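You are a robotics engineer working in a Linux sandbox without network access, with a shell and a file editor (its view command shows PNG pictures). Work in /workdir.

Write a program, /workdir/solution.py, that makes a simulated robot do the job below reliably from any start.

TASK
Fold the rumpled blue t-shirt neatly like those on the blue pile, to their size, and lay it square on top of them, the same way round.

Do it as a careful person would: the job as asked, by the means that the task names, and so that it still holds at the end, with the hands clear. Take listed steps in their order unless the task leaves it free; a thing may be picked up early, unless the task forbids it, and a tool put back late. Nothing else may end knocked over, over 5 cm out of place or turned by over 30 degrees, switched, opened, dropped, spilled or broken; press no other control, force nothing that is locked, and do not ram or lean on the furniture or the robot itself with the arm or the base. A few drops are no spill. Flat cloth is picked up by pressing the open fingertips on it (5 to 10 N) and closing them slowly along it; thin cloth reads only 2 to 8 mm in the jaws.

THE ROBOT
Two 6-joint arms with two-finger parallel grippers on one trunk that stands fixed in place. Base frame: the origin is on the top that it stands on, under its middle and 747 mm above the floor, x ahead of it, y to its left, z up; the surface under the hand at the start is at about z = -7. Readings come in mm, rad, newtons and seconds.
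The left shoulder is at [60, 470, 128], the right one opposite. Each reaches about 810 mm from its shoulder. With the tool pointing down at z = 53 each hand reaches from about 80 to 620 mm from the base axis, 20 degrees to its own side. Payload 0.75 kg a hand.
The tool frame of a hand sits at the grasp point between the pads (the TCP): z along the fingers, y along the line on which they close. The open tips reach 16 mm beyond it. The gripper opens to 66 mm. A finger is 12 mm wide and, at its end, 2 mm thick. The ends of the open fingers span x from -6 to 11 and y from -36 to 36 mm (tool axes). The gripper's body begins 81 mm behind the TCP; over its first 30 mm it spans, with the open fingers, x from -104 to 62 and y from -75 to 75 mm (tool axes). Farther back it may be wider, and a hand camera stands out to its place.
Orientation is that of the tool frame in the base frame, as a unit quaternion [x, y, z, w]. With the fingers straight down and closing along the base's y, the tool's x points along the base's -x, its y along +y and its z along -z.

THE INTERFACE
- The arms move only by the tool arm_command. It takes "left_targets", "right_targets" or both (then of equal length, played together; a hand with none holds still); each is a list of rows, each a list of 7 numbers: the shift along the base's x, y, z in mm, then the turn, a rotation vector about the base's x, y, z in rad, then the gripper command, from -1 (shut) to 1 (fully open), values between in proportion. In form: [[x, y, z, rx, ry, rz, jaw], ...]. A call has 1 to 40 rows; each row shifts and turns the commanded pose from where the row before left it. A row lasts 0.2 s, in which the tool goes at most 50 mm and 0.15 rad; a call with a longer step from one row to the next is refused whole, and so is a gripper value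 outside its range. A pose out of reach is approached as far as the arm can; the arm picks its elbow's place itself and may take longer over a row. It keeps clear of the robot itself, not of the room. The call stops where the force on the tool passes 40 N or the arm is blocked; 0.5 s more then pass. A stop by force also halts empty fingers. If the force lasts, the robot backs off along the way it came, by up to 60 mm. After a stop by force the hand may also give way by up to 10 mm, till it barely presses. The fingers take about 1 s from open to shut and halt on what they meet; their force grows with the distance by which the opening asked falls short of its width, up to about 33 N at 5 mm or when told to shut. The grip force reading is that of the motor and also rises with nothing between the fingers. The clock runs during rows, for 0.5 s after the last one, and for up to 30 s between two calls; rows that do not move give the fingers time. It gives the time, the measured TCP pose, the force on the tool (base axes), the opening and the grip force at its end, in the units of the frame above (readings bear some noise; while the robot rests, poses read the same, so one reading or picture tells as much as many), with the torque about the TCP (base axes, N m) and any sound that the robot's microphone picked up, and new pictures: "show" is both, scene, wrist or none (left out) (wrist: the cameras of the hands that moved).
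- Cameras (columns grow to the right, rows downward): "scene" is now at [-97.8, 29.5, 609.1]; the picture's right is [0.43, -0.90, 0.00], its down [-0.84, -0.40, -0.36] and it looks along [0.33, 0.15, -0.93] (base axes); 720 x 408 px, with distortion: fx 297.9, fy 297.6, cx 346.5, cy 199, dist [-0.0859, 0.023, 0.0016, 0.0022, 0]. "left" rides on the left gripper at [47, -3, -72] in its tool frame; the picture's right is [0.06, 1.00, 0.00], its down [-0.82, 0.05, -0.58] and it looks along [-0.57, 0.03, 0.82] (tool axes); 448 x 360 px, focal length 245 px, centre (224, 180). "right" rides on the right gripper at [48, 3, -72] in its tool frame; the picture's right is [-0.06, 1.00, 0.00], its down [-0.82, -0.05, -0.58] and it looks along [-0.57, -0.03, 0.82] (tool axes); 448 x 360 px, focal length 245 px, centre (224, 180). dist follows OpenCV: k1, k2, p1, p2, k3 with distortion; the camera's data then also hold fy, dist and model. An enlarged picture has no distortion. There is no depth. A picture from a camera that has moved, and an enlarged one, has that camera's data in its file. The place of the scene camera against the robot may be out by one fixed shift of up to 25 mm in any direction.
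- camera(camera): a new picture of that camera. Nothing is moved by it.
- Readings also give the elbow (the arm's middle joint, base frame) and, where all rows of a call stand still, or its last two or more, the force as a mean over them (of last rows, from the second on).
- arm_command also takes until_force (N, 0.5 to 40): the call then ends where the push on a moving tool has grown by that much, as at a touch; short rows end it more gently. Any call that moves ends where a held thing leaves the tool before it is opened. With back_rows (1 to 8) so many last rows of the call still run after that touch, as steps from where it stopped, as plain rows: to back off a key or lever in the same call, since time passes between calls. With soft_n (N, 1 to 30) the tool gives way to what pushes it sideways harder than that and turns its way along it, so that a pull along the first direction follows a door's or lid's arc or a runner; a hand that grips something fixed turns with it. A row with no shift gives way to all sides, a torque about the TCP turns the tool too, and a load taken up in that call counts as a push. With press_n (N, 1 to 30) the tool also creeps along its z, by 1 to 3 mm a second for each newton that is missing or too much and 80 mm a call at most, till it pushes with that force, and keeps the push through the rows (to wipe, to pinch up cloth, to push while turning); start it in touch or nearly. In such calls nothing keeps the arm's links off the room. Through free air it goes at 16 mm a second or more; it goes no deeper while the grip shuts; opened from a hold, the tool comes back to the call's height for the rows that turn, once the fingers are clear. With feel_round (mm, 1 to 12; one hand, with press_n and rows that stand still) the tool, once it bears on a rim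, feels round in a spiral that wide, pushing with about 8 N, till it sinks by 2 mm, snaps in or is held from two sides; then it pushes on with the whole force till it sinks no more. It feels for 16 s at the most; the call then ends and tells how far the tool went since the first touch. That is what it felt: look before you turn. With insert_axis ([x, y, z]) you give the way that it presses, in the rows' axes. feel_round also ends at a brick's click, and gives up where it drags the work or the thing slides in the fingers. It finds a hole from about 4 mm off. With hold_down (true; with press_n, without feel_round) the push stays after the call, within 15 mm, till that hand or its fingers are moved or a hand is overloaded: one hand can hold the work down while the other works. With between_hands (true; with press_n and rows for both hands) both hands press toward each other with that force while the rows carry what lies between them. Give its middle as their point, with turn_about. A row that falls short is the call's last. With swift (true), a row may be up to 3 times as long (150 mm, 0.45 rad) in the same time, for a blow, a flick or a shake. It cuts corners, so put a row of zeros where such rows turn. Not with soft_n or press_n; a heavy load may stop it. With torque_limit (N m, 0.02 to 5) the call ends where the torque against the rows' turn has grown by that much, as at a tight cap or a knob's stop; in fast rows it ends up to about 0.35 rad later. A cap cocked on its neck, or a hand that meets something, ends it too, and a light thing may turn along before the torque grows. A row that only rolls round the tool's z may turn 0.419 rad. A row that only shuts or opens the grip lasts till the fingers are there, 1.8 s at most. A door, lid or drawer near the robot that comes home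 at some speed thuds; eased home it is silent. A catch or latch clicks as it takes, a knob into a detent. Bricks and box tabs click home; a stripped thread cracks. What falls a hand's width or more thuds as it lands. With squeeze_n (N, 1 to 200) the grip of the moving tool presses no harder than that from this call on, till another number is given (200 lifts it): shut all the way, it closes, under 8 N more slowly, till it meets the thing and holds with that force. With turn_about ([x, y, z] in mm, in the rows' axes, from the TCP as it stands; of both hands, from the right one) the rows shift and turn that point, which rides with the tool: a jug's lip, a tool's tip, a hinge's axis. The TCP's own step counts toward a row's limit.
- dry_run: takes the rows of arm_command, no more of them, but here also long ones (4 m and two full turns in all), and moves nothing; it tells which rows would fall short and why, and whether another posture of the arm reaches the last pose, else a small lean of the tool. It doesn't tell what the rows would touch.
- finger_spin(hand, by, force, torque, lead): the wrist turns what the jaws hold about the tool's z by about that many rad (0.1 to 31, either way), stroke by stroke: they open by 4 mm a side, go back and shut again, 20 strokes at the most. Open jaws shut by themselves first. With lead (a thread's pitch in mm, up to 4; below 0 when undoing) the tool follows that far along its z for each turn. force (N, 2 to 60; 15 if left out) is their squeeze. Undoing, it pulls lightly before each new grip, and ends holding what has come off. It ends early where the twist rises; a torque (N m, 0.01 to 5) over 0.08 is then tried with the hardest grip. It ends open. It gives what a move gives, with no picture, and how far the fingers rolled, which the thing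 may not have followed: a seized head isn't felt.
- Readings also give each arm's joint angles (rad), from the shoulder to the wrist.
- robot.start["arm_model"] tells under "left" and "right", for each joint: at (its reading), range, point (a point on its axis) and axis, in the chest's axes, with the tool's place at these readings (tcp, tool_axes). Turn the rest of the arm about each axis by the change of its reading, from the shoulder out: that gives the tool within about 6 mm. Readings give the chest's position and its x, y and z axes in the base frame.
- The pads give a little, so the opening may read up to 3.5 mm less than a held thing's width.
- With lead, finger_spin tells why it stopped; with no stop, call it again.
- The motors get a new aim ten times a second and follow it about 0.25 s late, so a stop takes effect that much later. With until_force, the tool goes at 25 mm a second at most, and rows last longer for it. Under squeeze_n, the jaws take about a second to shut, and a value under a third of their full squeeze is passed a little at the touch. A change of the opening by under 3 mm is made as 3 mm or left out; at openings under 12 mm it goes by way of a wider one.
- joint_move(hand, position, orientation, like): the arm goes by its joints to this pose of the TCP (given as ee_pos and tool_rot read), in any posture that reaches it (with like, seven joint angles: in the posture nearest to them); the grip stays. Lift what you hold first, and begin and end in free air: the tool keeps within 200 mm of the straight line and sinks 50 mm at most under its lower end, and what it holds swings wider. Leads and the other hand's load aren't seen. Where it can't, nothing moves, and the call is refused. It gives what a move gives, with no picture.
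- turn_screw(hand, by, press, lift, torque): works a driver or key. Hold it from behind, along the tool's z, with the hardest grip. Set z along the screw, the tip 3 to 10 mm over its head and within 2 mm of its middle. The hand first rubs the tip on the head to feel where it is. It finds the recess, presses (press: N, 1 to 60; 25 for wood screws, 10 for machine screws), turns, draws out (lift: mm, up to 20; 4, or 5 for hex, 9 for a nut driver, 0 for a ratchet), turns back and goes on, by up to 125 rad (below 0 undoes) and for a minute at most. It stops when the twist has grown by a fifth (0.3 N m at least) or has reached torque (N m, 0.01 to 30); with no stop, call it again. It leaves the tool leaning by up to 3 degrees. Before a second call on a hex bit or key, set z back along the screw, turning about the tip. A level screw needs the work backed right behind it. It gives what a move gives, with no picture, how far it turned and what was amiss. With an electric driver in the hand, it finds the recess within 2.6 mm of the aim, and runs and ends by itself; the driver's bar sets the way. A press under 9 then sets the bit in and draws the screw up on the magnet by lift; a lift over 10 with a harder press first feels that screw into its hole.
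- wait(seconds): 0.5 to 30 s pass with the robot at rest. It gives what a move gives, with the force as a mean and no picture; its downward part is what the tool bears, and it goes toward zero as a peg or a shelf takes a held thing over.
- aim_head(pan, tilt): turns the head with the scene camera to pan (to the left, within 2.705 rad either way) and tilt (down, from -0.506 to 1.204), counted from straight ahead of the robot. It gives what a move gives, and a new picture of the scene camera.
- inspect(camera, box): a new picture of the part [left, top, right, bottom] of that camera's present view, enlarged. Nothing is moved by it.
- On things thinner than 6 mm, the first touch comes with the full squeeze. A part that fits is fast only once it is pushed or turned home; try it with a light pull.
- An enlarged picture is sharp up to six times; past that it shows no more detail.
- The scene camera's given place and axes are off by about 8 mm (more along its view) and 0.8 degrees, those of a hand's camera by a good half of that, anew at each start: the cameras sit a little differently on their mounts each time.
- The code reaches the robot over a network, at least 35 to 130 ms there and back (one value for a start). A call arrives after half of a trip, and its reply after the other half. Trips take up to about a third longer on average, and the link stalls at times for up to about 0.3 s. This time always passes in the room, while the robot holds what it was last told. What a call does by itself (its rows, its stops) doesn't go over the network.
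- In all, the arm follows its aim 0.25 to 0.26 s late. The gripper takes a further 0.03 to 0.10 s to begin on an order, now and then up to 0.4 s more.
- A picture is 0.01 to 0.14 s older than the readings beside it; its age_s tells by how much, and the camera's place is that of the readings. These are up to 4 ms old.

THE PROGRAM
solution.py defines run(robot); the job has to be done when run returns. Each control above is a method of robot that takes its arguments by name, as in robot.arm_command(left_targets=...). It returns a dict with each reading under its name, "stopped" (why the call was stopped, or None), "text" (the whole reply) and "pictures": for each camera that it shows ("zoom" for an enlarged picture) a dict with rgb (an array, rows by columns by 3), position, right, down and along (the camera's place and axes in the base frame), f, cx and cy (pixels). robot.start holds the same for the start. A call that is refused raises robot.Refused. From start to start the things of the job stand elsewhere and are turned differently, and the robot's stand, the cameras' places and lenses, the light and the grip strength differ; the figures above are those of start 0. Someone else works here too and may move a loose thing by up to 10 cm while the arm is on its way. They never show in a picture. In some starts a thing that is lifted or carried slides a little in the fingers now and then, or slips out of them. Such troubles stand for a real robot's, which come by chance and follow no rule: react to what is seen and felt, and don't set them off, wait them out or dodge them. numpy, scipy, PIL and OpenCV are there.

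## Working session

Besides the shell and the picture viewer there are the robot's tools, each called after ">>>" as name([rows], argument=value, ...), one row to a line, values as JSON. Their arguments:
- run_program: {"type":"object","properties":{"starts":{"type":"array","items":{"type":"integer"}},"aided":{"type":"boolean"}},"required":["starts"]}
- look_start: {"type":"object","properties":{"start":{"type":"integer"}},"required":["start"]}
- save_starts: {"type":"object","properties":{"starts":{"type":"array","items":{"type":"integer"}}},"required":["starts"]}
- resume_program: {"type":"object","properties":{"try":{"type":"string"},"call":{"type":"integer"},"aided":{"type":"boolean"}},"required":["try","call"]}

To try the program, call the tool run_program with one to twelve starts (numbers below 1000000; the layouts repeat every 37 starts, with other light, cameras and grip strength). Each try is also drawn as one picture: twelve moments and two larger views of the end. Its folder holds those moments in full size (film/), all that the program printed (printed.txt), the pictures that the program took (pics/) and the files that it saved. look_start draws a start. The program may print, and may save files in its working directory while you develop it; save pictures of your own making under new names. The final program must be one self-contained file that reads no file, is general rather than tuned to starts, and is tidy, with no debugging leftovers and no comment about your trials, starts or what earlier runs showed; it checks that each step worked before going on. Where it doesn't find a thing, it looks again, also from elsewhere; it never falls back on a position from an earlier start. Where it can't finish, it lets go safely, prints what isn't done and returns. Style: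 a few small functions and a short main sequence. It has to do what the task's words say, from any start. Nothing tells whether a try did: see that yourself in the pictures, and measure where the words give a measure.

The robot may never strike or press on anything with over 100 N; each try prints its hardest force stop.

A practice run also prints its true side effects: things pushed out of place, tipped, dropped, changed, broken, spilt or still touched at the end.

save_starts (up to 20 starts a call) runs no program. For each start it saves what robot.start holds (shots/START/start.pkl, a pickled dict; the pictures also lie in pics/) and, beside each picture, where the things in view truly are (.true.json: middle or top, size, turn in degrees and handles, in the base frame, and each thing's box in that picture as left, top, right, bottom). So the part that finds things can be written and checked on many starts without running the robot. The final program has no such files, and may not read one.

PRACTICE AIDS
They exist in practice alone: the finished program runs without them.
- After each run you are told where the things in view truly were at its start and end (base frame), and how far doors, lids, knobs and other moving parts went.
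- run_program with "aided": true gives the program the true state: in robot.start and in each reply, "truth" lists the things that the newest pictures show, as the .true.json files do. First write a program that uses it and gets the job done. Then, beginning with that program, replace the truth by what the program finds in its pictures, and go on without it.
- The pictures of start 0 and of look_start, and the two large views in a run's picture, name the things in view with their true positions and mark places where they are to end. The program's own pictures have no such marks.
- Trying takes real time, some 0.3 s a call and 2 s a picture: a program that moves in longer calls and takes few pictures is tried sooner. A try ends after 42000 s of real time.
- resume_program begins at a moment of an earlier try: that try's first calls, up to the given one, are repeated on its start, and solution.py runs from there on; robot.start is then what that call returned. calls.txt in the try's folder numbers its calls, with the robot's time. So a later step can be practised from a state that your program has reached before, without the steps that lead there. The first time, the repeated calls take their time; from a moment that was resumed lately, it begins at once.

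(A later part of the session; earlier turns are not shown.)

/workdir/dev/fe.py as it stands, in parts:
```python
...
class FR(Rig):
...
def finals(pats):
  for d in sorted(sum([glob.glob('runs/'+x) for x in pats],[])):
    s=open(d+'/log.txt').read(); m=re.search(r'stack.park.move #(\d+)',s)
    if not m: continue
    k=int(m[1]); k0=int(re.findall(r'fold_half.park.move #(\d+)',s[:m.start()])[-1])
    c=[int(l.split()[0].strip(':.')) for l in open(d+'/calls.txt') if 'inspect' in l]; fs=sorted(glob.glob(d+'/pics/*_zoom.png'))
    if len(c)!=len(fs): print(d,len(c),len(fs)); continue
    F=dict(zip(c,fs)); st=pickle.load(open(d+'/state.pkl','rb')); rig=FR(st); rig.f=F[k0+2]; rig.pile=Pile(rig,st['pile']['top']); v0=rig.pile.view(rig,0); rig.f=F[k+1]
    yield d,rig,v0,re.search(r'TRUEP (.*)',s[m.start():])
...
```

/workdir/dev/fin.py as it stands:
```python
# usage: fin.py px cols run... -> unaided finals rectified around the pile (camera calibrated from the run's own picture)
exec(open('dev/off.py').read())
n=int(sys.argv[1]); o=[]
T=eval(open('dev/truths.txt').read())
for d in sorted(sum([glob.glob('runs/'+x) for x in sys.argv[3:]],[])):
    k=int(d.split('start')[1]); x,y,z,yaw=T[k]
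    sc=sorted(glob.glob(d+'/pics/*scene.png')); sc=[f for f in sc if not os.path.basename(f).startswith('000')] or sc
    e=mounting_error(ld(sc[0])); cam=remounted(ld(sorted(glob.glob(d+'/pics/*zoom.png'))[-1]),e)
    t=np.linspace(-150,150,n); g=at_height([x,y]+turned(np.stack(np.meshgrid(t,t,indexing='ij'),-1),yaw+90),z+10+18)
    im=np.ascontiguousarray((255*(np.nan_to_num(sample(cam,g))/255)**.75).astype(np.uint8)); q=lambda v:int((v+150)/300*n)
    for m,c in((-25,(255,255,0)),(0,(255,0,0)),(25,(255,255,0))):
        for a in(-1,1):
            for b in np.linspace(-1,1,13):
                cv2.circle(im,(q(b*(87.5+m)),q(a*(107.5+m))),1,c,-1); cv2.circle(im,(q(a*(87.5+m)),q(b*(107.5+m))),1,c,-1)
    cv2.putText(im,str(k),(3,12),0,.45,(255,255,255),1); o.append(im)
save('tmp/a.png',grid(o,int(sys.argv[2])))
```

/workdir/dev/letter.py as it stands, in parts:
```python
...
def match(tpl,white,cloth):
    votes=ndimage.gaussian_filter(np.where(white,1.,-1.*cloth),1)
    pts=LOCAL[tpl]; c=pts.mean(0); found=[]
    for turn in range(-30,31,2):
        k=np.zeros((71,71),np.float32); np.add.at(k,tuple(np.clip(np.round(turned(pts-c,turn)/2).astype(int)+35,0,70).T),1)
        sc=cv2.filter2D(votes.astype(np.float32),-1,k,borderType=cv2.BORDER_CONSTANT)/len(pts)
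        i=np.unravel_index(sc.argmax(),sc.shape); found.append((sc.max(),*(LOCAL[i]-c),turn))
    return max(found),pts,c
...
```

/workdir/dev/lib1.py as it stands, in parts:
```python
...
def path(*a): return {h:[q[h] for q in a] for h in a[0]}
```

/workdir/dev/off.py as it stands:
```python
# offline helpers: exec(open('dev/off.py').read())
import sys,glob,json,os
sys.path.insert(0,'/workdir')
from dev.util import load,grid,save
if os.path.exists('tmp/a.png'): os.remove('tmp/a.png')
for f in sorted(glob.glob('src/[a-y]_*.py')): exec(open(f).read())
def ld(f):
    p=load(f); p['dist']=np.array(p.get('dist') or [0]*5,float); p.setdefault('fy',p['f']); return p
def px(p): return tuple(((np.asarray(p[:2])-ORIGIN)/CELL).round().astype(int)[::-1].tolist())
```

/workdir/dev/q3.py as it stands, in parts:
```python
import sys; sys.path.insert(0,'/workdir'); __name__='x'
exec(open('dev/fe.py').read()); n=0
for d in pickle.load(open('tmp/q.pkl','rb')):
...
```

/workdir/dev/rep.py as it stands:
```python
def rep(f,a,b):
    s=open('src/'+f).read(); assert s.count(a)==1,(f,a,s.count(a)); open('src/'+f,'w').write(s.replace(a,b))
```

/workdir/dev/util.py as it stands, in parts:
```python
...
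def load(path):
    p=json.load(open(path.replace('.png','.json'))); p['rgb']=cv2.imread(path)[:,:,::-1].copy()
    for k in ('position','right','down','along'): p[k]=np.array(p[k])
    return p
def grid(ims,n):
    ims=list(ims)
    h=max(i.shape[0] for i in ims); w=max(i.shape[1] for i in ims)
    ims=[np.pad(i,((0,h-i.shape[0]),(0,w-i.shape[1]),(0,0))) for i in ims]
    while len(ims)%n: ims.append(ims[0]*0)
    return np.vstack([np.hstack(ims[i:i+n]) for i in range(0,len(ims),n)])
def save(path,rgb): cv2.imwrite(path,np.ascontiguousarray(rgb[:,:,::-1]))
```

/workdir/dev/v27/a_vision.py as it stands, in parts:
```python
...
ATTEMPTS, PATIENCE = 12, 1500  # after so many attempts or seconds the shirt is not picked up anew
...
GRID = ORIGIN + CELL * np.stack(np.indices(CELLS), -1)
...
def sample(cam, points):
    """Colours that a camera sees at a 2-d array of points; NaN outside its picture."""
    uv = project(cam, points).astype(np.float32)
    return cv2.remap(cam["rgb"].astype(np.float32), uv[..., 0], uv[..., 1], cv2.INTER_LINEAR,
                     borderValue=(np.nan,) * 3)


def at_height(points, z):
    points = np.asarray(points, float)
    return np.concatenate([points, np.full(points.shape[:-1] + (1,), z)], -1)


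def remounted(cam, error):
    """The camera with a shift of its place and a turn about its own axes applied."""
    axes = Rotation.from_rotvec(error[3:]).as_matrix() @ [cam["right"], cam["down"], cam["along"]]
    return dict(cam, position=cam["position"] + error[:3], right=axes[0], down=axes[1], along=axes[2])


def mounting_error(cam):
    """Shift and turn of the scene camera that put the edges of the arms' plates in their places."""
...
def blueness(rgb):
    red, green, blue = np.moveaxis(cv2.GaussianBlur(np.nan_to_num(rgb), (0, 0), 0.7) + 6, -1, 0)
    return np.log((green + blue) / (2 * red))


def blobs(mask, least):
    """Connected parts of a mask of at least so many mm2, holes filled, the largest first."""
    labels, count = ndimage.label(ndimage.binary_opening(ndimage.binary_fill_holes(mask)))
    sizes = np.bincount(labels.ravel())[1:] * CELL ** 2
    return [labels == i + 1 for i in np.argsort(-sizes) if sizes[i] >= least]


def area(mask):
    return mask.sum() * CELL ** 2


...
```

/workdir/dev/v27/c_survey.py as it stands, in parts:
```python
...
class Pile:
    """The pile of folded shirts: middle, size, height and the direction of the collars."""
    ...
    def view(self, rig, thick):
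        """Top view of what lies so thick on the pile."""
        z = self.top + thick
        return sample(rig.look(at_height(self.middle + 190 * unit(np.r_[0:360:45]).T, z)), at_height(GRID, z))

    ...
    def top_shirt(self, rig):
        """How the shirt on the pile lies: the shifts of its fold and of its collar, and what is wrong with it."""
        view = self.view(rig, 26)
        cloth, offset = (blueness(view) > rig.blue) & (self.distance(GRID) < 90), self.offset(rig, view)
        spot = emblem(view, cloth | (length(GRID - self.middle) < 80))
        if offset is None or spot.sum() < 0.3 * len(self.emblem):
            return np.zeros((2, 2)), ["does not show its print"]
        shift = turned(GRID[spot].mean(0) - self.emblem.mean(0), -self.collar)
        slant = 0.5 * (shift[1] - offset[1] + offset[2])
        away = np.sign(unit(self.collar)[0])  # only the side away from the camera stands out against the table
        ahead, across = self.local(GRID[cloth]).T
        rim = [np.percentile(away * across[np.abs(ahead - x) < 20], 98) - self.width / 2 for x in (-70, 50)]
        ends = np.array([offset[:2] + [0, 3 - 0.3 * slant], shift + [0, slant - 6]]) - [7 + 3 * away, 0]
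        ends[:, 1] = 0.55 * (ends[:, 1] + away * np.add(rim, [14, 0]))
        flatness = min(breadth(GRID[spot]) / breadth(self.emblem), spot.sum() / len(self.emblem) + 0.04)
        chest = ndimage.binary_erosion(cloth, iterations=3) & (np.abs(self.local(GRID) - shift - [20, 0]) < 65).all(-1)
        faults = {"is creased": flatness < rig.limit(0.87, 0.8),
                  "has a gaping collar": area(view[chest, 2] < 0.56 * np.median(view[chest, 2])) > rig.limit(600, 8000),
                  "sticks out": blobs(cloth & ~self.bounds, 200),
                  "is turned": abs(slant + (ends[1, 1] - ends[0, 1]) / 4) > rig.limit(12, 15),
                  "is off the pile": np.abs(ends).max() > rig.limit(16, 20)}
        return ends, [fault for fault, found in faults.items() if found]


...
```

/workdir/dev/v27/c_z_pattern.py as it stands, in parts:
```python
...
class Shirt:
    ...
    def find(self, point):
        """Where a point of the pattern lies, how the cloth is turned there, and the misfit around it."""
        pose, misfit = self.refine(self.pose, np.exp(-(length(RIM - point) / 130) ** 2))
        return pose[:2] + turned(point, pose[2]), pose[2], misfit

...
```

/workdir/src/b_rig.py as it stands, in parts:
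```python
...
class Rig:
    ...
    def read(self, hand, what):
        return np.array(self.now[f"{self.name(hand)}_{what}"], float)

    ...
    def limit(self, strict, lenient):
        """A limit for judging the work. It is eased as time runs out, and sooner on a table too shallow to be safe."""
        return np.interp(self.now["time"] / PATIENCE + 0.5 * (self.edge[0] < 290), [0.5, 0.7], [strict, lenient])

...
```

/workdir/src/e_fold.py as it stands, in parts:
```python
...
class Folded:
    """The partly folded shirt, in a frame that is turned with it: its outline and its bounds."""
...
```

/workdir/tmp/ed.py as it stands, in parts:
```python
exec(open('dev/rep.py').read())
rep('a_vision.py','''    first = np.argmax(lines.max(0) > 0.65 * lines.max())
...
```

```bash
cd /workdir; cp tmp/q.pkl tmp/q_old.pkl; cat > dev/q4.py <<'E'
# replay of the final check on unaided runs, with raw numbers
import sys; sys.path.insert(0,'/workdir'); __name__='x'
exec(open('dev/fe.py').read())
s=open('src/c_survey.py').read().replace("        return ends, [fault","        LOC.update(locals())\n        return ends, [fault"); LOC={}; exec(s)
T=eval(open('dev/truths.txt').read()); o=[]
for d in sorted(sum([glob.glob('runs/'+x) for x in sys.argv[1:]],[])):
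    if d.endswith('426'): continue
    cl=[l for l in open(d+'/calls.txt') if 'inspect' in l]; c=[int(l.split()[0].strip(':.')) for l in cl]; fs=sorted(glob.glob(d+'/pics/*_zoom.png'))
    x,y,z,yaw=T[int(d[14:])]; cam=ld(sorted(glob.glob(d+'/pics/*scene.png'))[1]); e=mounting_error(cam); v=sample(remounted(cam,e),at_height(GRID,-4))
    rig=FR(dict(error=e,mirror=np.array([1,np.sign(y),1]),table=z-54,edge=(450,0),now={'time':0},blue=0.55*np.median(blueness(v)[blueness(v)>0.33])))
    i=max(j for j in range(1,len(c)-2) if c[j]==c[j-1]+1); rig.f=fs[i]; P=rig.pile=Pile(rig,z+9)
    rig.f=fs[i-1]; a=Folded(rig,16); rig.f=fs[i-3]; b=Folded(rig,10)
    rig.f=fs[-1]; ends,F=P.top_shirt(rig); l=LOC; view,chest=l['view'],l['chest']
    print(d[5:8],d[14:],'t',cl[-1].split()[1][:-2],'strip',np.round([b.far-b.near-P.width+22,b.left-b.right-424]).astype(int),round(b.fill,2),'pack',np.round([a.far-a.near-P.width+19,a.left-a.right-P.length+8]).astype(int),round(a.fill,2),
      'ends',ends.round().astype(int).ravel(),'flat %.2f gape %d turn %.0f out %d'%(l['flatness'],area(view[chest, 2] < 0.56 * np.median(view[chest, 2])),l['slant']+(ends[1,1]-ends[0,1])/4,area(l['cloth']&~P.bounds)),'rim',np.round(l['rim']).astype(int),[x.split()[-1] for x in F])
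E
python3 dev/q4.py '073_*' '074_*' '077_*'
```

```text
073 412 t 293 strip [5 5] 0.94 pack [ 5 -5] 0.89 ends [-5 -5 -6 -9] flat 0.92 gape 524 turn -6 out 0 rim [-4 -3] []
073 413 t 338 strip [28  6] 0.87 pack [27  3] 0.89 ends [ 4  2  2 -5] flat 0.89 gape 772 turn -7 out 124 rim [-19  -9] ['collar']
073 414 t 341 strip [15 -7] 0.92 pack [25 -4] 0.91 ends [-2 -3 -5  1] flat 0.93 gape 16 turn 6 out 0 rim [-11   8] []
073 415 t 776 strip [4 8] 0.92 pack [3 2] 0.92 ends [11 -5 13 -1] flat 0.98 gape 176 turn 4 out 0 rim [-12  -6] []
073 416 t 355 strip [13 -2] 0.92 pack [20  4] 0.88 ends [10  7  4 -3] flat 0.90 gape 0 turn -2 out 0 rim [3 8] []
073 417 t 323 strip [12  8] 0.86 pack [11 -2] 0.89 ends [ 5 -1  0  0] flat 0.90 gape 180 turn -3 out 0 rim [ -7 -10] []
073 418 t 297 strip [1 0] 0.92 pack [ 0 16] 0.92 ends [ 6 -9 -2  1] flat 0.95 gape 228 turn 4 out 0 rim [ -5 -15] []
073 419 t 661 strip [ 7 11] 0.89 pack [17  3] 0.89 ends [-4 -7 -8  3] flat 0.98 gape 116 turn 6 out 0 rim [-11 -17] []
073 420 t 285 strip [11  1] 0.92 pack [ 9 -1] 0.91 ends [ 6 -6  2  4] flat 0.83 gape 1456 turn 10 out 0 rim [-11 -17] ['creased', 'collar']
073 421 t 295 strip [2 2] 0.93 pack [ 1 -2] 0.9 ends [ 1 -3  0  1] flat 0.84 gape 148 turn -0 out 0 rim [ -9 -16] ['creased']
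074 422 t 1262 strip [9 4] 0.93 pack [16 -2] 0.9 ends [-1  3 -2 -4] flat 0.96 gape 24 turn 1 out 0 rim [-10  -9] []
074 423 t 388 strip [-2  9] 0.96 pack [3 5] 0.91 ends [11 -2  7 -6] flat 0.96 gape 296 turn -1 out 0 rim [-4  8] []
074 424 t 745 strip [-8  3] 0.93 pack [-7  9] 0.91 ends [ 7 -2  1 -4] flat 0.95 gape 324 turn -3 out 0 rim [-12 -10] []
074 425 t 1096 strip [ 7 16] 0.9 pack [10  8] 0.9 ends [ 5 -6  4 -6] flat 1.03 gape 0 turn 1 out 0 rim [-21  -2] []
074 427 t 306 strip [ 4 -3] 0.88 pack [6 4] 0.93 ends [ 3 -5 -2  4] flat 0.90 gape 456 turn 7 out 0 rim [-18 -22] []
074 428 t 301 strip [-6  0] 0.89 pack [-8 -1] 0.91 ends [ 2 -2 -2  1] flat 0.98 gape 196 turn -1 out 0 rim [ -9 -11] []
074 429 t 289 strip [-2  4] 0.91 pack [-1  1] 0.91 ends [ 9 -6 10  0] flat 0.92 gape 208 turn 5 out 0 rim [-9 -5] []
074 430 t 929 strip [4 4] 0.94 pack [ 8 -6] 0.88 ends [-5  7 -8  9] flat 0.93 gape 148 turn -1 out 0 rim [-21 -23] []
074 431 t 670 strip [ 0 -4] 0.92 pack [0 5] 0.9 ends [ 8 -2  6 -6] flat 0.97 gape 128 turn 6 out 0 rim [-15 -16] []
074 432 t 704 strip [-4  3] 0.86 pack [-4  9] 0.89 ends [3 8 0 1] flat 0.94 gape 380 turn -8 out 0 rim [-21 -16] []
074 433 t 293 strip [0 6] 0.88 pack [4 8] 0.9 ends [10 -2 10 -5] flat 0.93 gape 220 turn 1 out 0 rim [-14   2] []
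077 434 t 1320 strip [7 5] 0.89 pack [7 5] 0.89 ends [ -6 -14  -9  -4] flat 0.99 gape 4 turn 8 out 164 rim [-25  -2] []
077 435 t 325 strip [-3 10] 0.89 pack [ 7 -6] 0.91 ends [1 5 1 3] flat 0.98 gape 416 turn -4 out 0 rim [-18 -16] []
077 436 t 351 strip [5 7] 0.92 pack [9 0] 0.91 ends [-1 -4 -7  6] flat 0.88 gape 440 turn 5 out 0 rim [ -8 -18] []
077 437 t 297 strip [2 4] 0.91 pack [-1  8] 0.9 ends [8 0 5 2] flat 0.96 gape 252 turn -1 out 0 rim [-16 -20] []
077 438 t 1450 strip [ 0 10] 0.94 pack [4 4] 0.9 ends [ 6 -2  2 -9] flat 0.94 gape 180 turn -5 out 0 rim [-11   2] []
077 439 t 327 strip [-3  4] 0.91 pack [ 3 -1] 0.89 ends [ 6 -1  4  1] flat 0.91 gape 112 turn -0 out 0 rim [-12 -10] []
077 440 t 840 strip [8 4] 0.92 pack [6 7] 0.91 ends [-1  7 -9  6] flat 0.96 gape 244 turn -6 out 0 rim [-16 -23] []
077 441 t 307 strip [8 7] 0.87 pack [8 0] 0.92 ends [ 3 -4 -2  5] flat 0.99 gape 68 turn 6 out 0 rim [-11 -18] []
077 442 t 1036 strip [-3  0] 0.85 pack [ 1 -5] 0.88 ends [ -1  -7 -12   9] flat 0.85 gape 480 turn 12 out 0 rim [-17 -24] ['creased', 'turned']
077 443 t 286 strip [3 2] 0.91 pack [5 5] 0.9 ends [ 2 -7  2  5] flat 0.93 gape 496 turn 5 out 0 rim [-12 -24] []
077 444 t 319 strip [0 5] 0.91 pack [-3 -5] 0.91 ends [ 1  2 -1 -4] flat 0.96 gape 0 turn -0 out 0 rim [-15  -8] []
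077 445 t 333 strip [0 0] 0.89 pack [-1 11] 0.9 ends [ 6 -6  4  6] flat 0.91 gape 556 turn 6 out 16 rim [-14 -24] []
```

```bash
cd /workdir; python3 - <<'E'
exec(open('dev/rep.py').read())
rep('c_survey.py','flatness < rig.limit(0.87, 0.8)','flatness < 0.87')
rep('c_survey.py','> rig.limit(600, 8000)','> 600')
rep('c_survey.py','> rig.limit(12, 15)','> 12')
rep('c_survey.py','> rig.limit(16, 20)','> 16')
rep('c_survey.py','blobs(cloth & ~self.bounds, 200)','blobs(cloth & ~self.bounds, 60)')
rep('b_rig.py','''        """A limit for judging the work. It is eased as time runs out, and sooner on a table too shallow to be safe."""
        return np.interp(self.now["time"] / PATIENCE + 0.5 * (self.edge[0] < 290), [0.5, 0.7], [strict, lenient])''',
'''        """A limit for judging a step on the way. It is eased as time goes by, and sooner on a shallow table."""
        return np.interp(self.now["time"] + 750 * (self.edge[0] < 290), [750, 1050], [strict, lenient])''')
E
python3 dev/q4.py '073_*' '074_*' '077_*' | awk '{print $2, $NF}' | tr '\n' ' '; echo
cat > dev/q5.py <<'E'
import sys; sys.path.insert(0,'/workdir'); __name__='x'
exec(open('dev/fe.py').read())
s=open('src/c_survey.py').read().replace("        return ends, [fault","        LOC.update(locals())\n        return ends, [fault"); LOC={}; exec(s)
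n=0;o=[]
for d in pickle.load(open('tmp/q.pkl','rb')):
    if not d['final']: continue
    rig=FR(d['st']); rig.now={'time':300}; f=rig.f; rig.f=d['pf']; P=Pile(rig,d['top']); rig.f=f; e,F=P.top_shirt(rig); n+=1
    b=[int(area(m)) for m in blobs(LOC['cloth']&~P.bounds,1)]
    if b:
        print(d['run'],b,[x.split()[-1] for x in F]); im=cv2.resize(np.ascontiguousarray((255*(np.nan_to_num(d['v'])/255)**.75).astype(np.uint8)),None,fx=1.5,fy=1.5); cv2.putText(im,d['run']+' %d'%b[0],(2,12),0,.45,(255,255,255),1); o.append(im)
print(n); save('tmp/a.png',grid(o,7))
E
python3 dev/q5.py; for d in runs/077_*; do echo $d $(stat -c %y $d/pics/000_scene.png $d/calls.txt | cut -c12-19) $(tail -1 $d/calls.txt); done
```

```text
412 [] 413 ['collar'] 414 [] 415 [] 416 [] 417 [] 418 [] 419 [] 420 'collar'] 421 ['creased'] 422 [] 423 [] 424 [] 425 [] 427 [] 428 [] 429 [] 430 [] 431 [] 432 [] 433 [] 434 ['out'] 435 [] 436 [] 437 [] 438 [] 439 [] 440 [] 441 [] 442 'turned'] 443 [] 444 [] 445 [] 
067:268 [44] ['creased', 'pile']
069:334 [56] ['pile']
070:345 [172] ['out']
070:347 [20] []
071:357 [56] ['turned', 'pile']
071:368 [11808] ['print']
77
runs/077_start434 00:00:00 00:00:00 679 1320.3 s inspect
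runs/077_start435 00:00:00 00:00:00 171 325.3 s inspect
runs/077_start436 00:00:00 00:00:00 182 351.1 s inspect
runs/077_start437 00:00:00 00:00:00 158 297.4 s inspect
runs/077_start438 00:00:00 00:00:00 784 1450.7 s inspect
runs/077_start439 00:00:00 00:00:00 175 327.9 s inspect
runs/077_start440 00:00:00 00:00:00 461 840.9 s inspect
runs/077_start441 00:00:00 00:00:00 158 307.6 s inspect
runs/077_start442 00:00:00 00:00:00 559 1036.4 s inspect
runs/077_start443 00:00:00 00:00:00 153 286.4 s inspect
runs/077_start444 00:00:00 00:00:00 165 319.6 s inspect
runs/077_start445 00:00:00 00:00:00 180 333.4 s inspect
```

View /workdir/tmp/a.png

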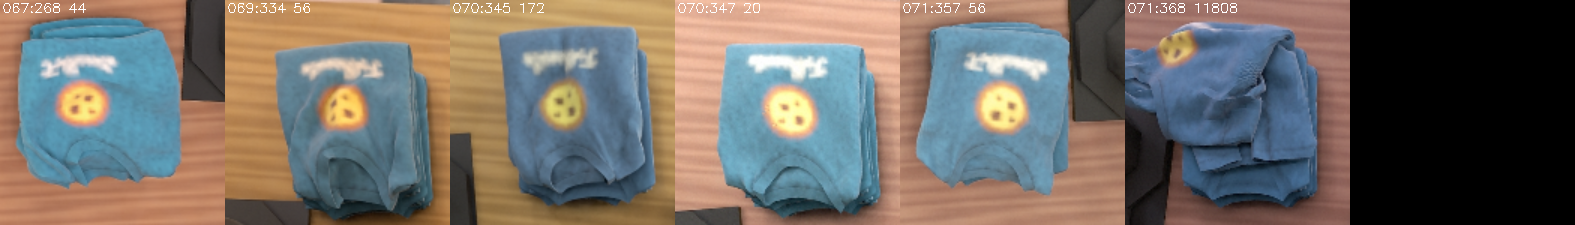

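View /workdir/runs/077_start438/film.png

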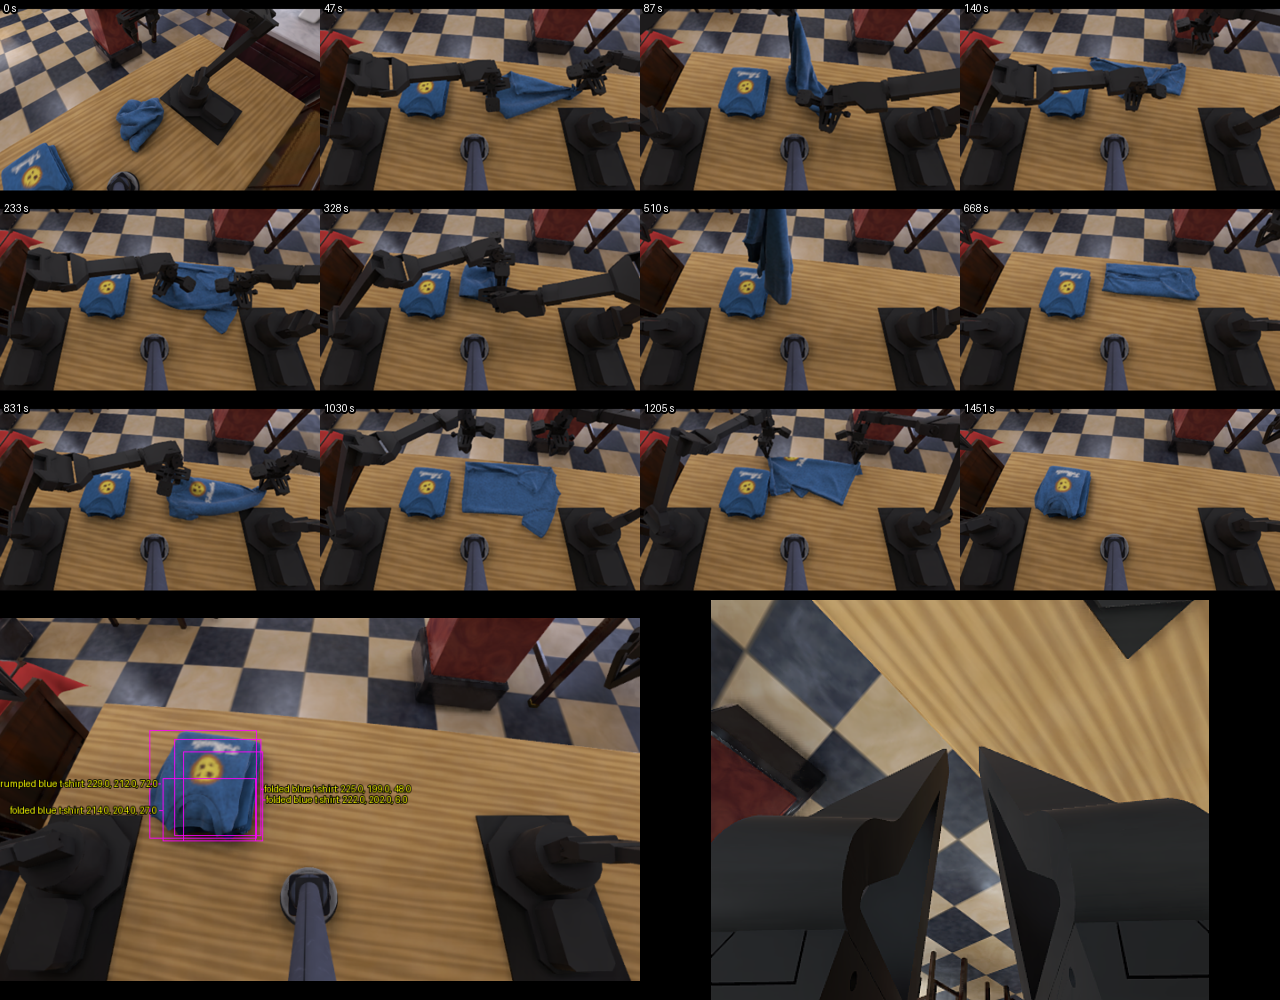

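```bash
cd /workdir; python3 - <<'E'
import glob,cv2,numpy as np,sys
sys.path.insert(0,'/workdir')
from dev.util import grid,save
d='runs/077_start438'
cl=[l.split() for l in open(d+'/calls.txt') if 'inspect' in l]; fs=sorted(glob.glob(d+'/pics/*_zoom.png'))
o=[]
for c,f in zip(cl,fs):
    t=float(c[1])
    if 280<t<400 or 660<t<800 or 1020<t<1170:
        im=cv2.resize(cv2.imread(f)[...,::-1],(240,170),interpolation=cv2.INTER_AREA); cv2.putText(im,'#%s %ss'%(c[0],c[1]),(2,12),0,.45,(255,255,255),1); o.append(im)
save('tmp/a.png',grid(o,7))
E
grep -h "stack.lift.pinch.grip" runs/07[0-6]_*/log.txt | head -3 | cut -c1-300; cat dev/nips.py | head -20
```

```text
# usage: nips.py 'NNN_*' : gap readings of all pinches by step
import sys,glob,re
for d in sorted(sum([glob.glob('runs/'+a) for a in sys.argv[1:]],[])):
    o=[]
    for l in open(d+'/log.txt'):
        m=re.match(r'(\w+)\.pinch\.grip #(\d+)',l)
        if m: o.append({'take_tip':'T','open_out':'O','fold_side':'S','fold_half':'H','stack':'K'}.get(m[1],m[1])+'/'.join(re.findall(r' g([\d.]+)',l)))
    print(d[5:].replace('_start',':'),' '.join(o))
```

View /workdir/tmp/a.png

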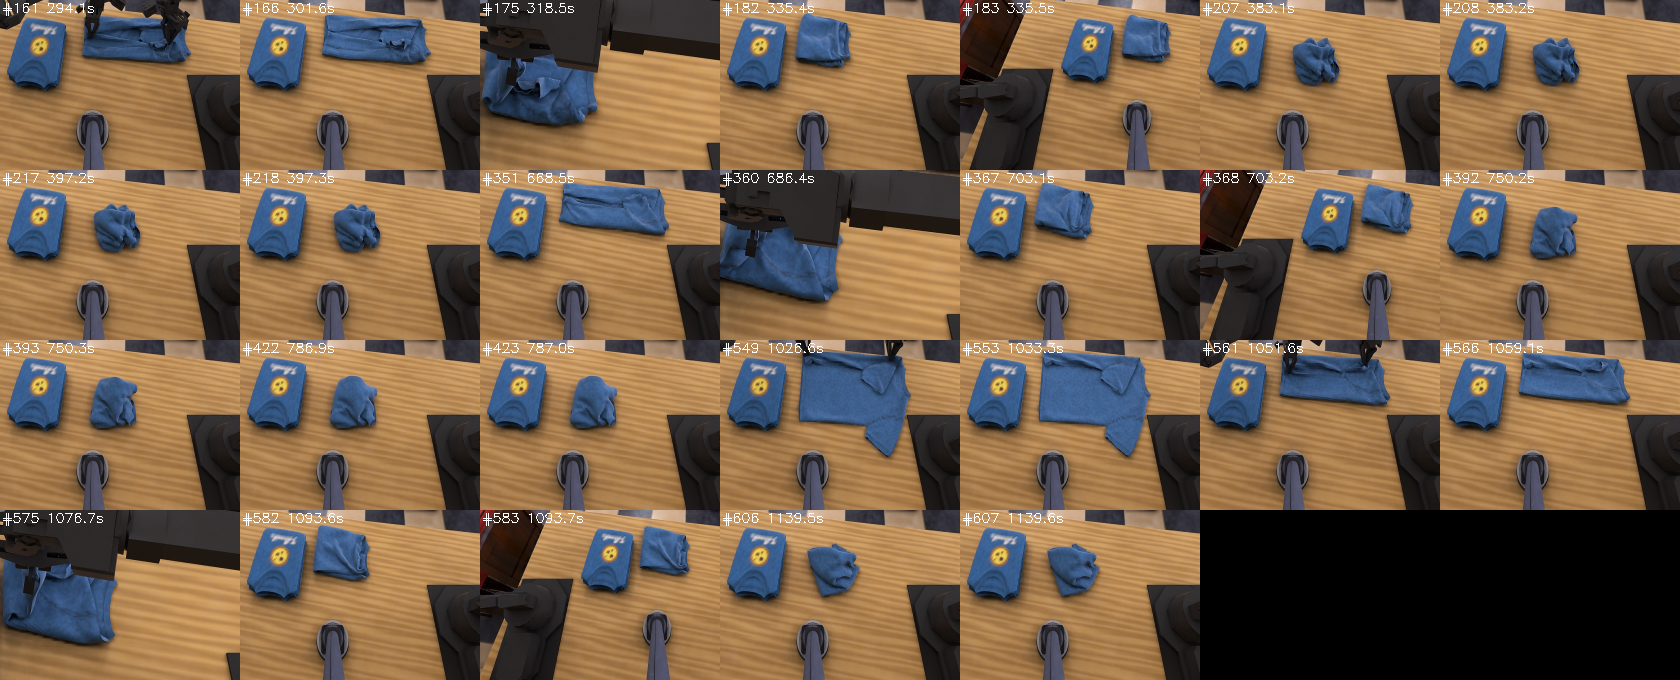

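```bash
cd /workdir; grep -h "pinch.grip" runs/072_*/log.txt | cut -d' ' -f1 | sort | uniq -c; python3 - <<'E'
import glob,re
for d in sorted(glob.glob('runs/06[4-9]_*')+glob.glob('runs/07[0-6]_*')):
    try: L=open(d+'/log.txt').read().splitlines()
    except: continue
    o=[]
    for l in L:
        if re.match(r'stack\S*\.pinch\.grip #',l): o.append('/'.join(re.findall(r' g([\d.]+)',l)))
        elif o and 'SETBACK' in l and o[-1][0]!='[': o.append('['+l[l.find('SETBACK')+8:][:30]+']')
    if o: print(d[5:].replace('_start',':'),' '.join(o),end=' | ')
E
```

```text
      2 change_hold.pinch.grip
     11 fold_half.pinch.grip
     11 fold_side.pinch.grip
     10 lift.pinch.grip
     35 open_out.pinch.grip
     51 take_tip.pinch.grip
```

```bash
cd /workdir; python3 - <<'E'
import glob,re
for d in sorted(glob.glob('runs/06[4-9]_*')+glob.glob('runs/07[0-6]_*')):
    try: L=open(d+'/log.txt').read().splitlines()
    except: continue
    o=[]
    for l in L:
        if re.match(r'lift\.pinch\.grip #',l): o.append('/'.join(re.findall(r' g([\d.]+)',l)))
        elif o and 'SETBACK' in l and o[-1][0]!='[': o.append('['+l[l.find('SETBACK')+8:][-22:]+']')
    if o: print(d[14:],' '.join(o),end=' | ')
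E
```

```text
186 7.9/10.1 | 187 9.4/7.6 [t lie flat on the pile] | 188 7.2/7.0 | 189 7.8/5.8 | 190 10.2/8.2 | 192 8.2/9.2 | 193 8.4/8.1 | 196 8.2/8.5 | 198 3.8/8.1 4.6 7.6 | 236 7.0/10.4 | 238 7.5/6.9 [olded shirt is creased] | 241 7.0/7.8 [d not get to its place] | 245 7.2/8.0 [olded shirt is creased] | 248 7.0/8.6 | 249 7.6/9.0 | 251 10.1/10.1 | 255 7.0/8.9 | 254 9.1/11.2 | 259 8.6/7.6 | 268 8.4/8.0 [olded shirt sticks out] | 274 8.7/8.2 | 276 7.0/8.6 | 280 8.3/8.8 | 281 8.2/9.8 | 284 7.8/8.4 | 287 7.3/7.8 | 290 8.7/8.1 | 293 7.9/8.2 | 297 7.4/7.3 | 299 7.3/8.4 | 300 8.3/7.1 | 302 8.1/8.5 [olded shirt is creased] | 303 7.2/8.0 | 306 7.6/8.3 | 308 7.0/10.4 | 320 7.1/8.2 | 331 7.2/8.4 | 332 8.4/8.4 | 333 7.6/8.7 | 334 7.7/8.8 [olded shirt sticks out] | 335 8.0/10.1 | 336 7.4/8.6 | 337 9.6/7.8 | 338 10.9/7.8 | 339 8.7/4.5 6.2 | 340 7.2/7.8 | 341 8.8/8.0 | 342 8.2/8.6 [ped out of the fingers] | 352 6.2/8.6 | 343 8.1/7.5 [FORCED 1] 8.1/10.5 | 344 8.0/8.8 [FORCED 0] 7.6/8.4 | 345 7.7/9.4 [olded shirt is creased] 5.6/10.5 | 346 3.8/7.4 4.5 6.1 [FORCED 1] | 347 8.3/7.9 [olded shirt is creased] 6.8/7.7 | 348 6.7/8.1 [ shirt is off the pile] | 349 9.7/9.0 | 350 5.5/7.8 | 353 7.2/8.7 | 354 8.2/8.5 [FORCED 1] 9.0/8.8 | 355 6.4/8.4 [FORCED 1] 7.0/7.2 | 356 6.6/8.3 | 357 7.6/8.0 | 358 6.5/8.2 | 359 8.6/9.0 | 360 7.4/8.5 | 361 9.0/7.9 | 362 8.4/8.4 | 363 8.4/8.4 | 364 9.9/8.8 | 365 8.1/8.1 | 366 7.0/9.0 | 367 7.5/8.2 | 368 7.5/8.5 [oes not show its print] | 369 8.4/7.2 | 371 7.6/8.6 | 372 8.4/7.2 | 374 7.8/7.8 | 375 10.6/6.6 | 377 7.4/7.4 [folded shirt is turned] | 379 8.4/8.0 [folded shirt is turned] | 397 7.8/8.4 [folded shirt is turned] | 407 8.5/8.5 | 411 7.0/8.0 [ shirt is off the pile] | 463 8.0/8.6 | 537 8.6/10.9 [ shirt is off the pile] | 
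```

```bash
cd /workdir; mkdir -p dev/v28; cp src/*.py dev/v28/; cat src/*.py > solution.py; cp solution.py dev/final_v28.py; diff dev/final_v27.py solution.py; timeout 200 python3 dev/fake.py 176 200 186 420 -q 2>&1 | tail -2
```

```text
310,311c310,311
<         """A limit for judging the work. It is eased as time runs out, and sooner on a table too shallow to be safe."""
<         return np.interp(self.now["time"] / PATIENCE + 0.5 * (self.edge[0] < 290), [0.5, 0.7], [strict, lenient])
---
>         """A limit for judging a step on the way. It is eased as time goes by, and sooner on a shallow table."""
>         return np.interp(self.now["time"] + 750 * (self.edge[0] < 290), [750, 1050], [strict, lenient])
606,610c606,610
<         faults = {"is creased": flatness < rig.limit(0.87, 0.8),
<                   "has a gaping collar": area(view[chest, 2] < 0.56 * np.median(view[chest, 2])) > rig.limit(600, 8000),
<                   "sticks out": blobs(cloth & ~self.bounds, 200),
<                   "is turned": abs(slant + (ends[1, 1] - ends[0, 1]) / 4) > rig.limit(12, 15),
<                   "is off the pile": np.abs(ends).max() > rig.limit(16, 20)}
---
>         faults = {"is creased": flatness < 0.87,
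>                   "has a gaping collar": area(view[chest, 2] < 0.56 * np.median(view[chest, 2])) > 600,
>                   "sticks out": blobs(cloth & ~self.bounds, 60),
>                   "is turned": abs(slant + (ends[1, 1] - ends[0, 1]) / 4) > 12,
>                   "is off the pile": np.abs(ends).max() > 16}
ok
[240. 480. 252.] 0.0
```

>>> run_program(starts=[446,448,449,450,451,452,453])

```text
start 446: the program ran to its end; ended at 292 s after 158 calls; force stops 0; side effects: none; picture: runs/078_start446/film.png
truly, at the start (base frame, mm): rumpled blue t-shirt middle [201.0, -207.0, 17.0], its own corners (two of the hem, then the upper outer ends) [[182.0, -202.0, -8.0], [222.0, -256.0, -8.0], [247.0, -289.0, -4.0], [128.0, -140.0, -8.0]], the middle of its top edge [212.0, -321.0, -7.0], 24% lying open; folded blue t-shirt middle [184.0, 232.0, 43.0], turned 87.0 degrees; folded blue t-shirt middle [171.0, 233.0, 22.0], turned 89.0 degrees; folded blue t-shirt middle [180.0, 230.0, 1.0], turned 86.0 degrees
truly, at the end (base frame, mm): rumpled blue t-shirt middle [181.0, 233.0, 66.0], its own corners (two of the hem, then the upper outer ends) [[86.0, 229.0, 61.0], [98.0, 283.0, 55.0], [157.0, 182.0, 67.0], [161.0, 273.0, 66.0]], the middle of its top edge [73.0, 230.0, 55.0], 26% lying open; folded blue t-shirt middle [184.0, 232.0, 43.0], turned 87.0 degrees; folded blue t-shirt middle [171.0, 233.0, 22.0], turned 89.0 degrees; folded blue t-shirt middle [180.0, 230.0, 1.0], turned 86.0 degrees
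The shirt lies folded on the pile.

start 448: the program ran to its end; ended at 403 s after 225 calls; force stops 0; side effects: none; picture: runs/078_start448/film.png
truly, at the start (base frame, mm): rumpled blue t-shirt middle [179.0, 192.0, 19.0], its own corners (two of the hem, then the upper outer ends) [[197.0, 185.0, -6.0], [165.0, 243.0, -6.0], [145.0, 280.0, -2.0], [242.0, 116.0, -6.0]], the middle of its top edge [183.0, 307.0, -5.0], 24% lying open; folded blue t-shirt middle [138.0, -195.0, 45.0], turned -94.0 degrees; folded blue t-shirt middle [151.0, -197.0, 24.0], turned -93.0 degrees; folded blue t-shirt middle [142.0, -193.0, 3.0], turned -96.0 degrees
truly, at the end (base frame, mm): rumpled blue t-shirt middle [130.0, -212.0, 69.0], its own corners (two of the hem, then the upper outer ends) [[216.0, -168.0, 62.0], [206.0, -235.0, 70.0], [164.0, -197.0, 69.0], [149.0, -262.0, 78.0]], the middle of its top edge [233.0, -221.0, 60.0], 25% lying open; folded blue t-shirt middle [138.0, -200.0, 45.0], turned -94.0 degrees; folded blue t-shirt middle [151.0, -200.0, 24.0], turned -93.0 degrees; folded blue t-shirt middle [142.0, -196.0, 3.0], turned -96.0 degrees
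The shirt lies folded on the pile.

start 449: the program ran to its end; ended at 303 s after 154 calls; force stops 0; side effects: none; picture: runs/078_start449/film.png
truly, at the start (base frame, mm): rumpled blue t-shirt middle [262.0, -199.0, 24.0], its own corners (two of the hem, then the upper outer ends) [[247.0, -187.0, 0.0], [264.0, -252.0, 0.0], [275.0, -293.0, 4.0], [219.0, -110.0, -1.0]], the middle of its top edge [231.0, -309.0, 0.0], 24% lying open; folded blue t-shirt middle [203.0, 244.0, 51.0], turned 94.0 degrees; folded blue t-shirt middle [190.0, 244.0, 29.0], turned 95.0 degrees; folded blue t-shirt middle [199.0, 241.0, 9.0], turned 92.0 degrees
truly, at the end (base frame, mm): rumpled blue t-shirt middle [206.0, 243.0, 73.0], its own corners (two of the hem, then the upper outer ends) [[100.0, 199.0, 66.0], [103.0, 242.0, 67.0], [202.0, 199.0, 84.0], [191.0, 297.0, 70.0]], the middle of its top edge [104.0, 228.0, 74.0], 24% lying open; folded blue t-shirt middle [203.0, 245.0, 51.0], turned 93.0 degrees; folded blue t-shirt middle [190.0, 245.0, 29.0], turned 94.0 degrees; folded blue t-shirt middle [199.0, 242.0, 9.0], turned 92.0 degrees
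The shirt lies folded on the pile.

start 450: the program ran to its end; ended at 861 s after 469 calls; force stops 0; side effects: none; picture: runs/078_start450/film.png
truly, at the start (base frame, mm): rumpled blue t-shirt middle [147.0, -170.0, 19.0], its own corners (two of the hem, then the upper outer ends) [[128.0, -168.0, -5.0], [176.0, -215.0, -5.0], [206.0, -244.0, -1.0], [64.0, -116.0, -6.0]], the middle of its top edge [177.0, -281.0, -5.0], 24% lying open; folded blue t-shirt middle [137.0, 192.0, 45.0], turned 92.0 degrees; folded blue t-shirt middle [124.0, 193.0, 24.0], turned 93.0 degrees; folded blue t-shirt middle [133.0, 190.0, 4.0], turned 91.0 degrees
truly, at the end (base frame, mm): rumpled blue t-shirt middle [137.0, 180.0, 68.0], its own corners (two of the hem, then the upper outer ends) [[53.0, 147.0, 67.0], [54.0, 239.0, 61.0], [116.0, 106.0, 79.0], [100.0, 181.0, 69.0]], the middle of its top edge [39.0, 207.0, 63.0], 27% lying open; folded blue t-shirt middle [136.0, 192.0, 45.0], turned 91.0 degrees; folded blue t-shirt middle [124.0, 193.0, 24.0], turned 93.0 degrees; folded blue t-shirt middle [133.0, 190.0, 4.0], turned 91.0 degrees
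Setback: the folded shirt is turned.
The shirt lies folded on the pile.

start 451: the program ran to its end; ended at 259 s after 145 calls; force stops 0; side effects: none; picture: runs/078_start451/film.png
truly, at the start (base frame, mm): rumpled blue t-shirt middle [182.0, 146.0, 23.0], its own corners (two of the hem, then the upper outer ends) [[199.0, 138.0, -1.0], [171.0, 198.0, -1.0], [152.0, 236.0, 3.0], [242.0, 67.0, -2.0]], the middle of its top edge [192.0, 261.0, -1.0], 24% lying open; folded blue t-shirt middle [121.0, -224.0, 49.0], turned -96.0 degrees; folded blue t-shirt middle [134.0, -226.0, 28.0], turned -95.0 degrees; folded blue t-shirt middle [125.0, -222.0, 8.0], turned -97.0 degrees
truly, at the end (base frame, mm): rumpled blue t-shirt middle [118.0, -218.0, 73.0], its own corners (two of the hem, then the upper outer ends) [[205.0, -167.0, 61.0], [163.0, -262.0, 67.0], [149.0, -191.0, 70.0], [158.0, -251.0, 80.0]], the middle of its top edge [240.0, -250.0, 61.0], 27% lying open; folded blue t-shirt middle [121.0, -224.0, 49.0], turned -96.0 degrees; folded blue t-shirt middle [134.0, -226.0, 28.0], turned -95.0 degrees; folded blue t-shirt middle [125.0, -222.0, 8.0], turned -97.0 degrees
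The shirt lies folded on the pile.

start 452: the program ran to its end; ended at 292 s after 147 calls; force stops 0; side effects: none; picture: runs/078_start452/film.png
truly, at the start (base frame, mm): rumpled blue t-shirt middle [295.0, -241.0, 17.0], its own corners (two of the hem, then the upper outer ends) [[276.0, -239.0, -7.0], [324.0, -285.0, -7.0], [355.0, -314.0, -3.0], [212.0, -188.0, -8.0]], the middle of its top edge [326.0, -351.0, -7.0], 24% lying open; folded blue t-shirt middle [176.0, 163.0, 44.0], turned 96.0 degrees
truly, at the end (base frame, mm): rumpled blue t-shirt middle [187.0, 157.0, 68.0], its own corners (two of the hem, then the upper outer ends) [[101.0, 141.0, 60.0], [113.0, 171.0, 63.0], [149.0, 100.0, 70.0], [156.0, 193.0, 62.0]], the middle of its top edge [79.0, 140.0, 56.0], 25% lying open; folded blue t-shirt middle [176.0, 163.0, 44.0], turned 96.0 degrees; folded blue t-shirt middle [163.0, 162.0, 22.0], turned 97.0 degrees; folded blue t-shirt middle [172.0, 160.0, 2.0], turned 95.0 degrees
The shirt lies folded on the pile.

start 453: the program ran to its end; ended at 382 s after 205 calls; force stops 1, the hardest at 60 N; side effects: none; picture: runs/078_start453/film.png
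truly, at the start (base frame, mm): rumpled blue t-shirt middle [225.0, 192.0, 20.0], its own corners (two of the hem, then the upper outer ends) [[241.0, 181.0, -4.0], [223.0, 245.0, -4.0], [210.0, 286.0, 0.0], [271.0, 104.0, -5.0]], the middle of its top edge [254.0, 303.0, -4.0], 23% lying open; folded blue t-shirt middle [160.0, -225.0, 46.0], turned -94.0 degrees; folded blue t-shirt middle [173.0, -226.0, 25.0], turned -92.0 degrees; folded blue t-shirt middle [165.0, -223.0, 4.0], turned -95.0 degrees
truly, at the end (base frame, mm): rumpled blue t-shirt middle [161.0, -215.0, 69.0], its own corners (two of the hem, then the upper outer ends) [[266.0, -177.0, 58.0], [214.0, -272.0, 60.0], [201.0, -181.0, 67.0], [175.0, -244.0, 80.0]], the middle of its top edge [256.0, -253.0, 59.0], 26% lying open; folded blue t-shirt middle [160.0, -225.0, 46.0], turned -93.0 degrees; folded blue t-shirt middle [173.0, -227.0, 25.0], turned -92.0 degrees; folded blue t-shirt middle [165.0, -223.0, 4.0], turned -95.0 degrees
The shirt lies folded on the pile.
```

```bash
cd /workdir
python3 - <<'E'
T=eval(open('dev/truths.txt').read())
T.update({446:(184,232,43,87),448:(138,-200,45,-94),449:(203,245,51,93),450:(136,192,45,91),451:(121,-224,49,-96),452:(176,163,44,96),453:(160,-225,46,-93)})
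open('dev/truths.txt','w').write(repr(T))
E
python3 dev/q4.py '078_*'; python3 dev/fin.py 400 4 '078_*'
```

```text
078 446 t 292 strip [4 8] 0.92 pack [5 1] 0.9 ends [ 9  2  9 -6] flat 0.97 gape 308 turn -5 out 0 rim [-16  -3] []
078 448 t 403 strip [4 6] 0.88 pack [ 9 -4] 0.89 ends [ 2  7  2 -2] flat 0.88 gape 0 turn -2 out 0 rim [3 5] []
078 449 t 302 strip [1 3] 0.94 pack [-1 -4] 0.92 ends [-7  2 -5  8] flat 0.93 gape 172 turn 1 out 0 rim [-13 -20] []
078 450 t 860 strip [5 4] 0.93 pack [9 4] 0.9 ends [13 -5  9 -7] flat 0.92 gape 256 turn -2 out 0 rim [-20 -16] []
078 451 t 258 strip [ 5 -7] 0.91 pack [9 2] 0.9 ends [-2 -4 -3 -7] flat 0.98 gape 16 turn 5 out 0 rim [-12  -8] []
078 452 t 292 strip [-9  4] 0.88 pack [-7  5] 0.9 ends [3 8 4 4] flat 0.91 gape 552 turn -3 out 0 rim [-24 -16] []
078 453 t 381 strip [4 2] 0.9 pack [6 2] 0.89 ends [  7 -10   7  -2] flat 0.89 gape 8 turn 11 out 0 rim [-26 -13] []
```

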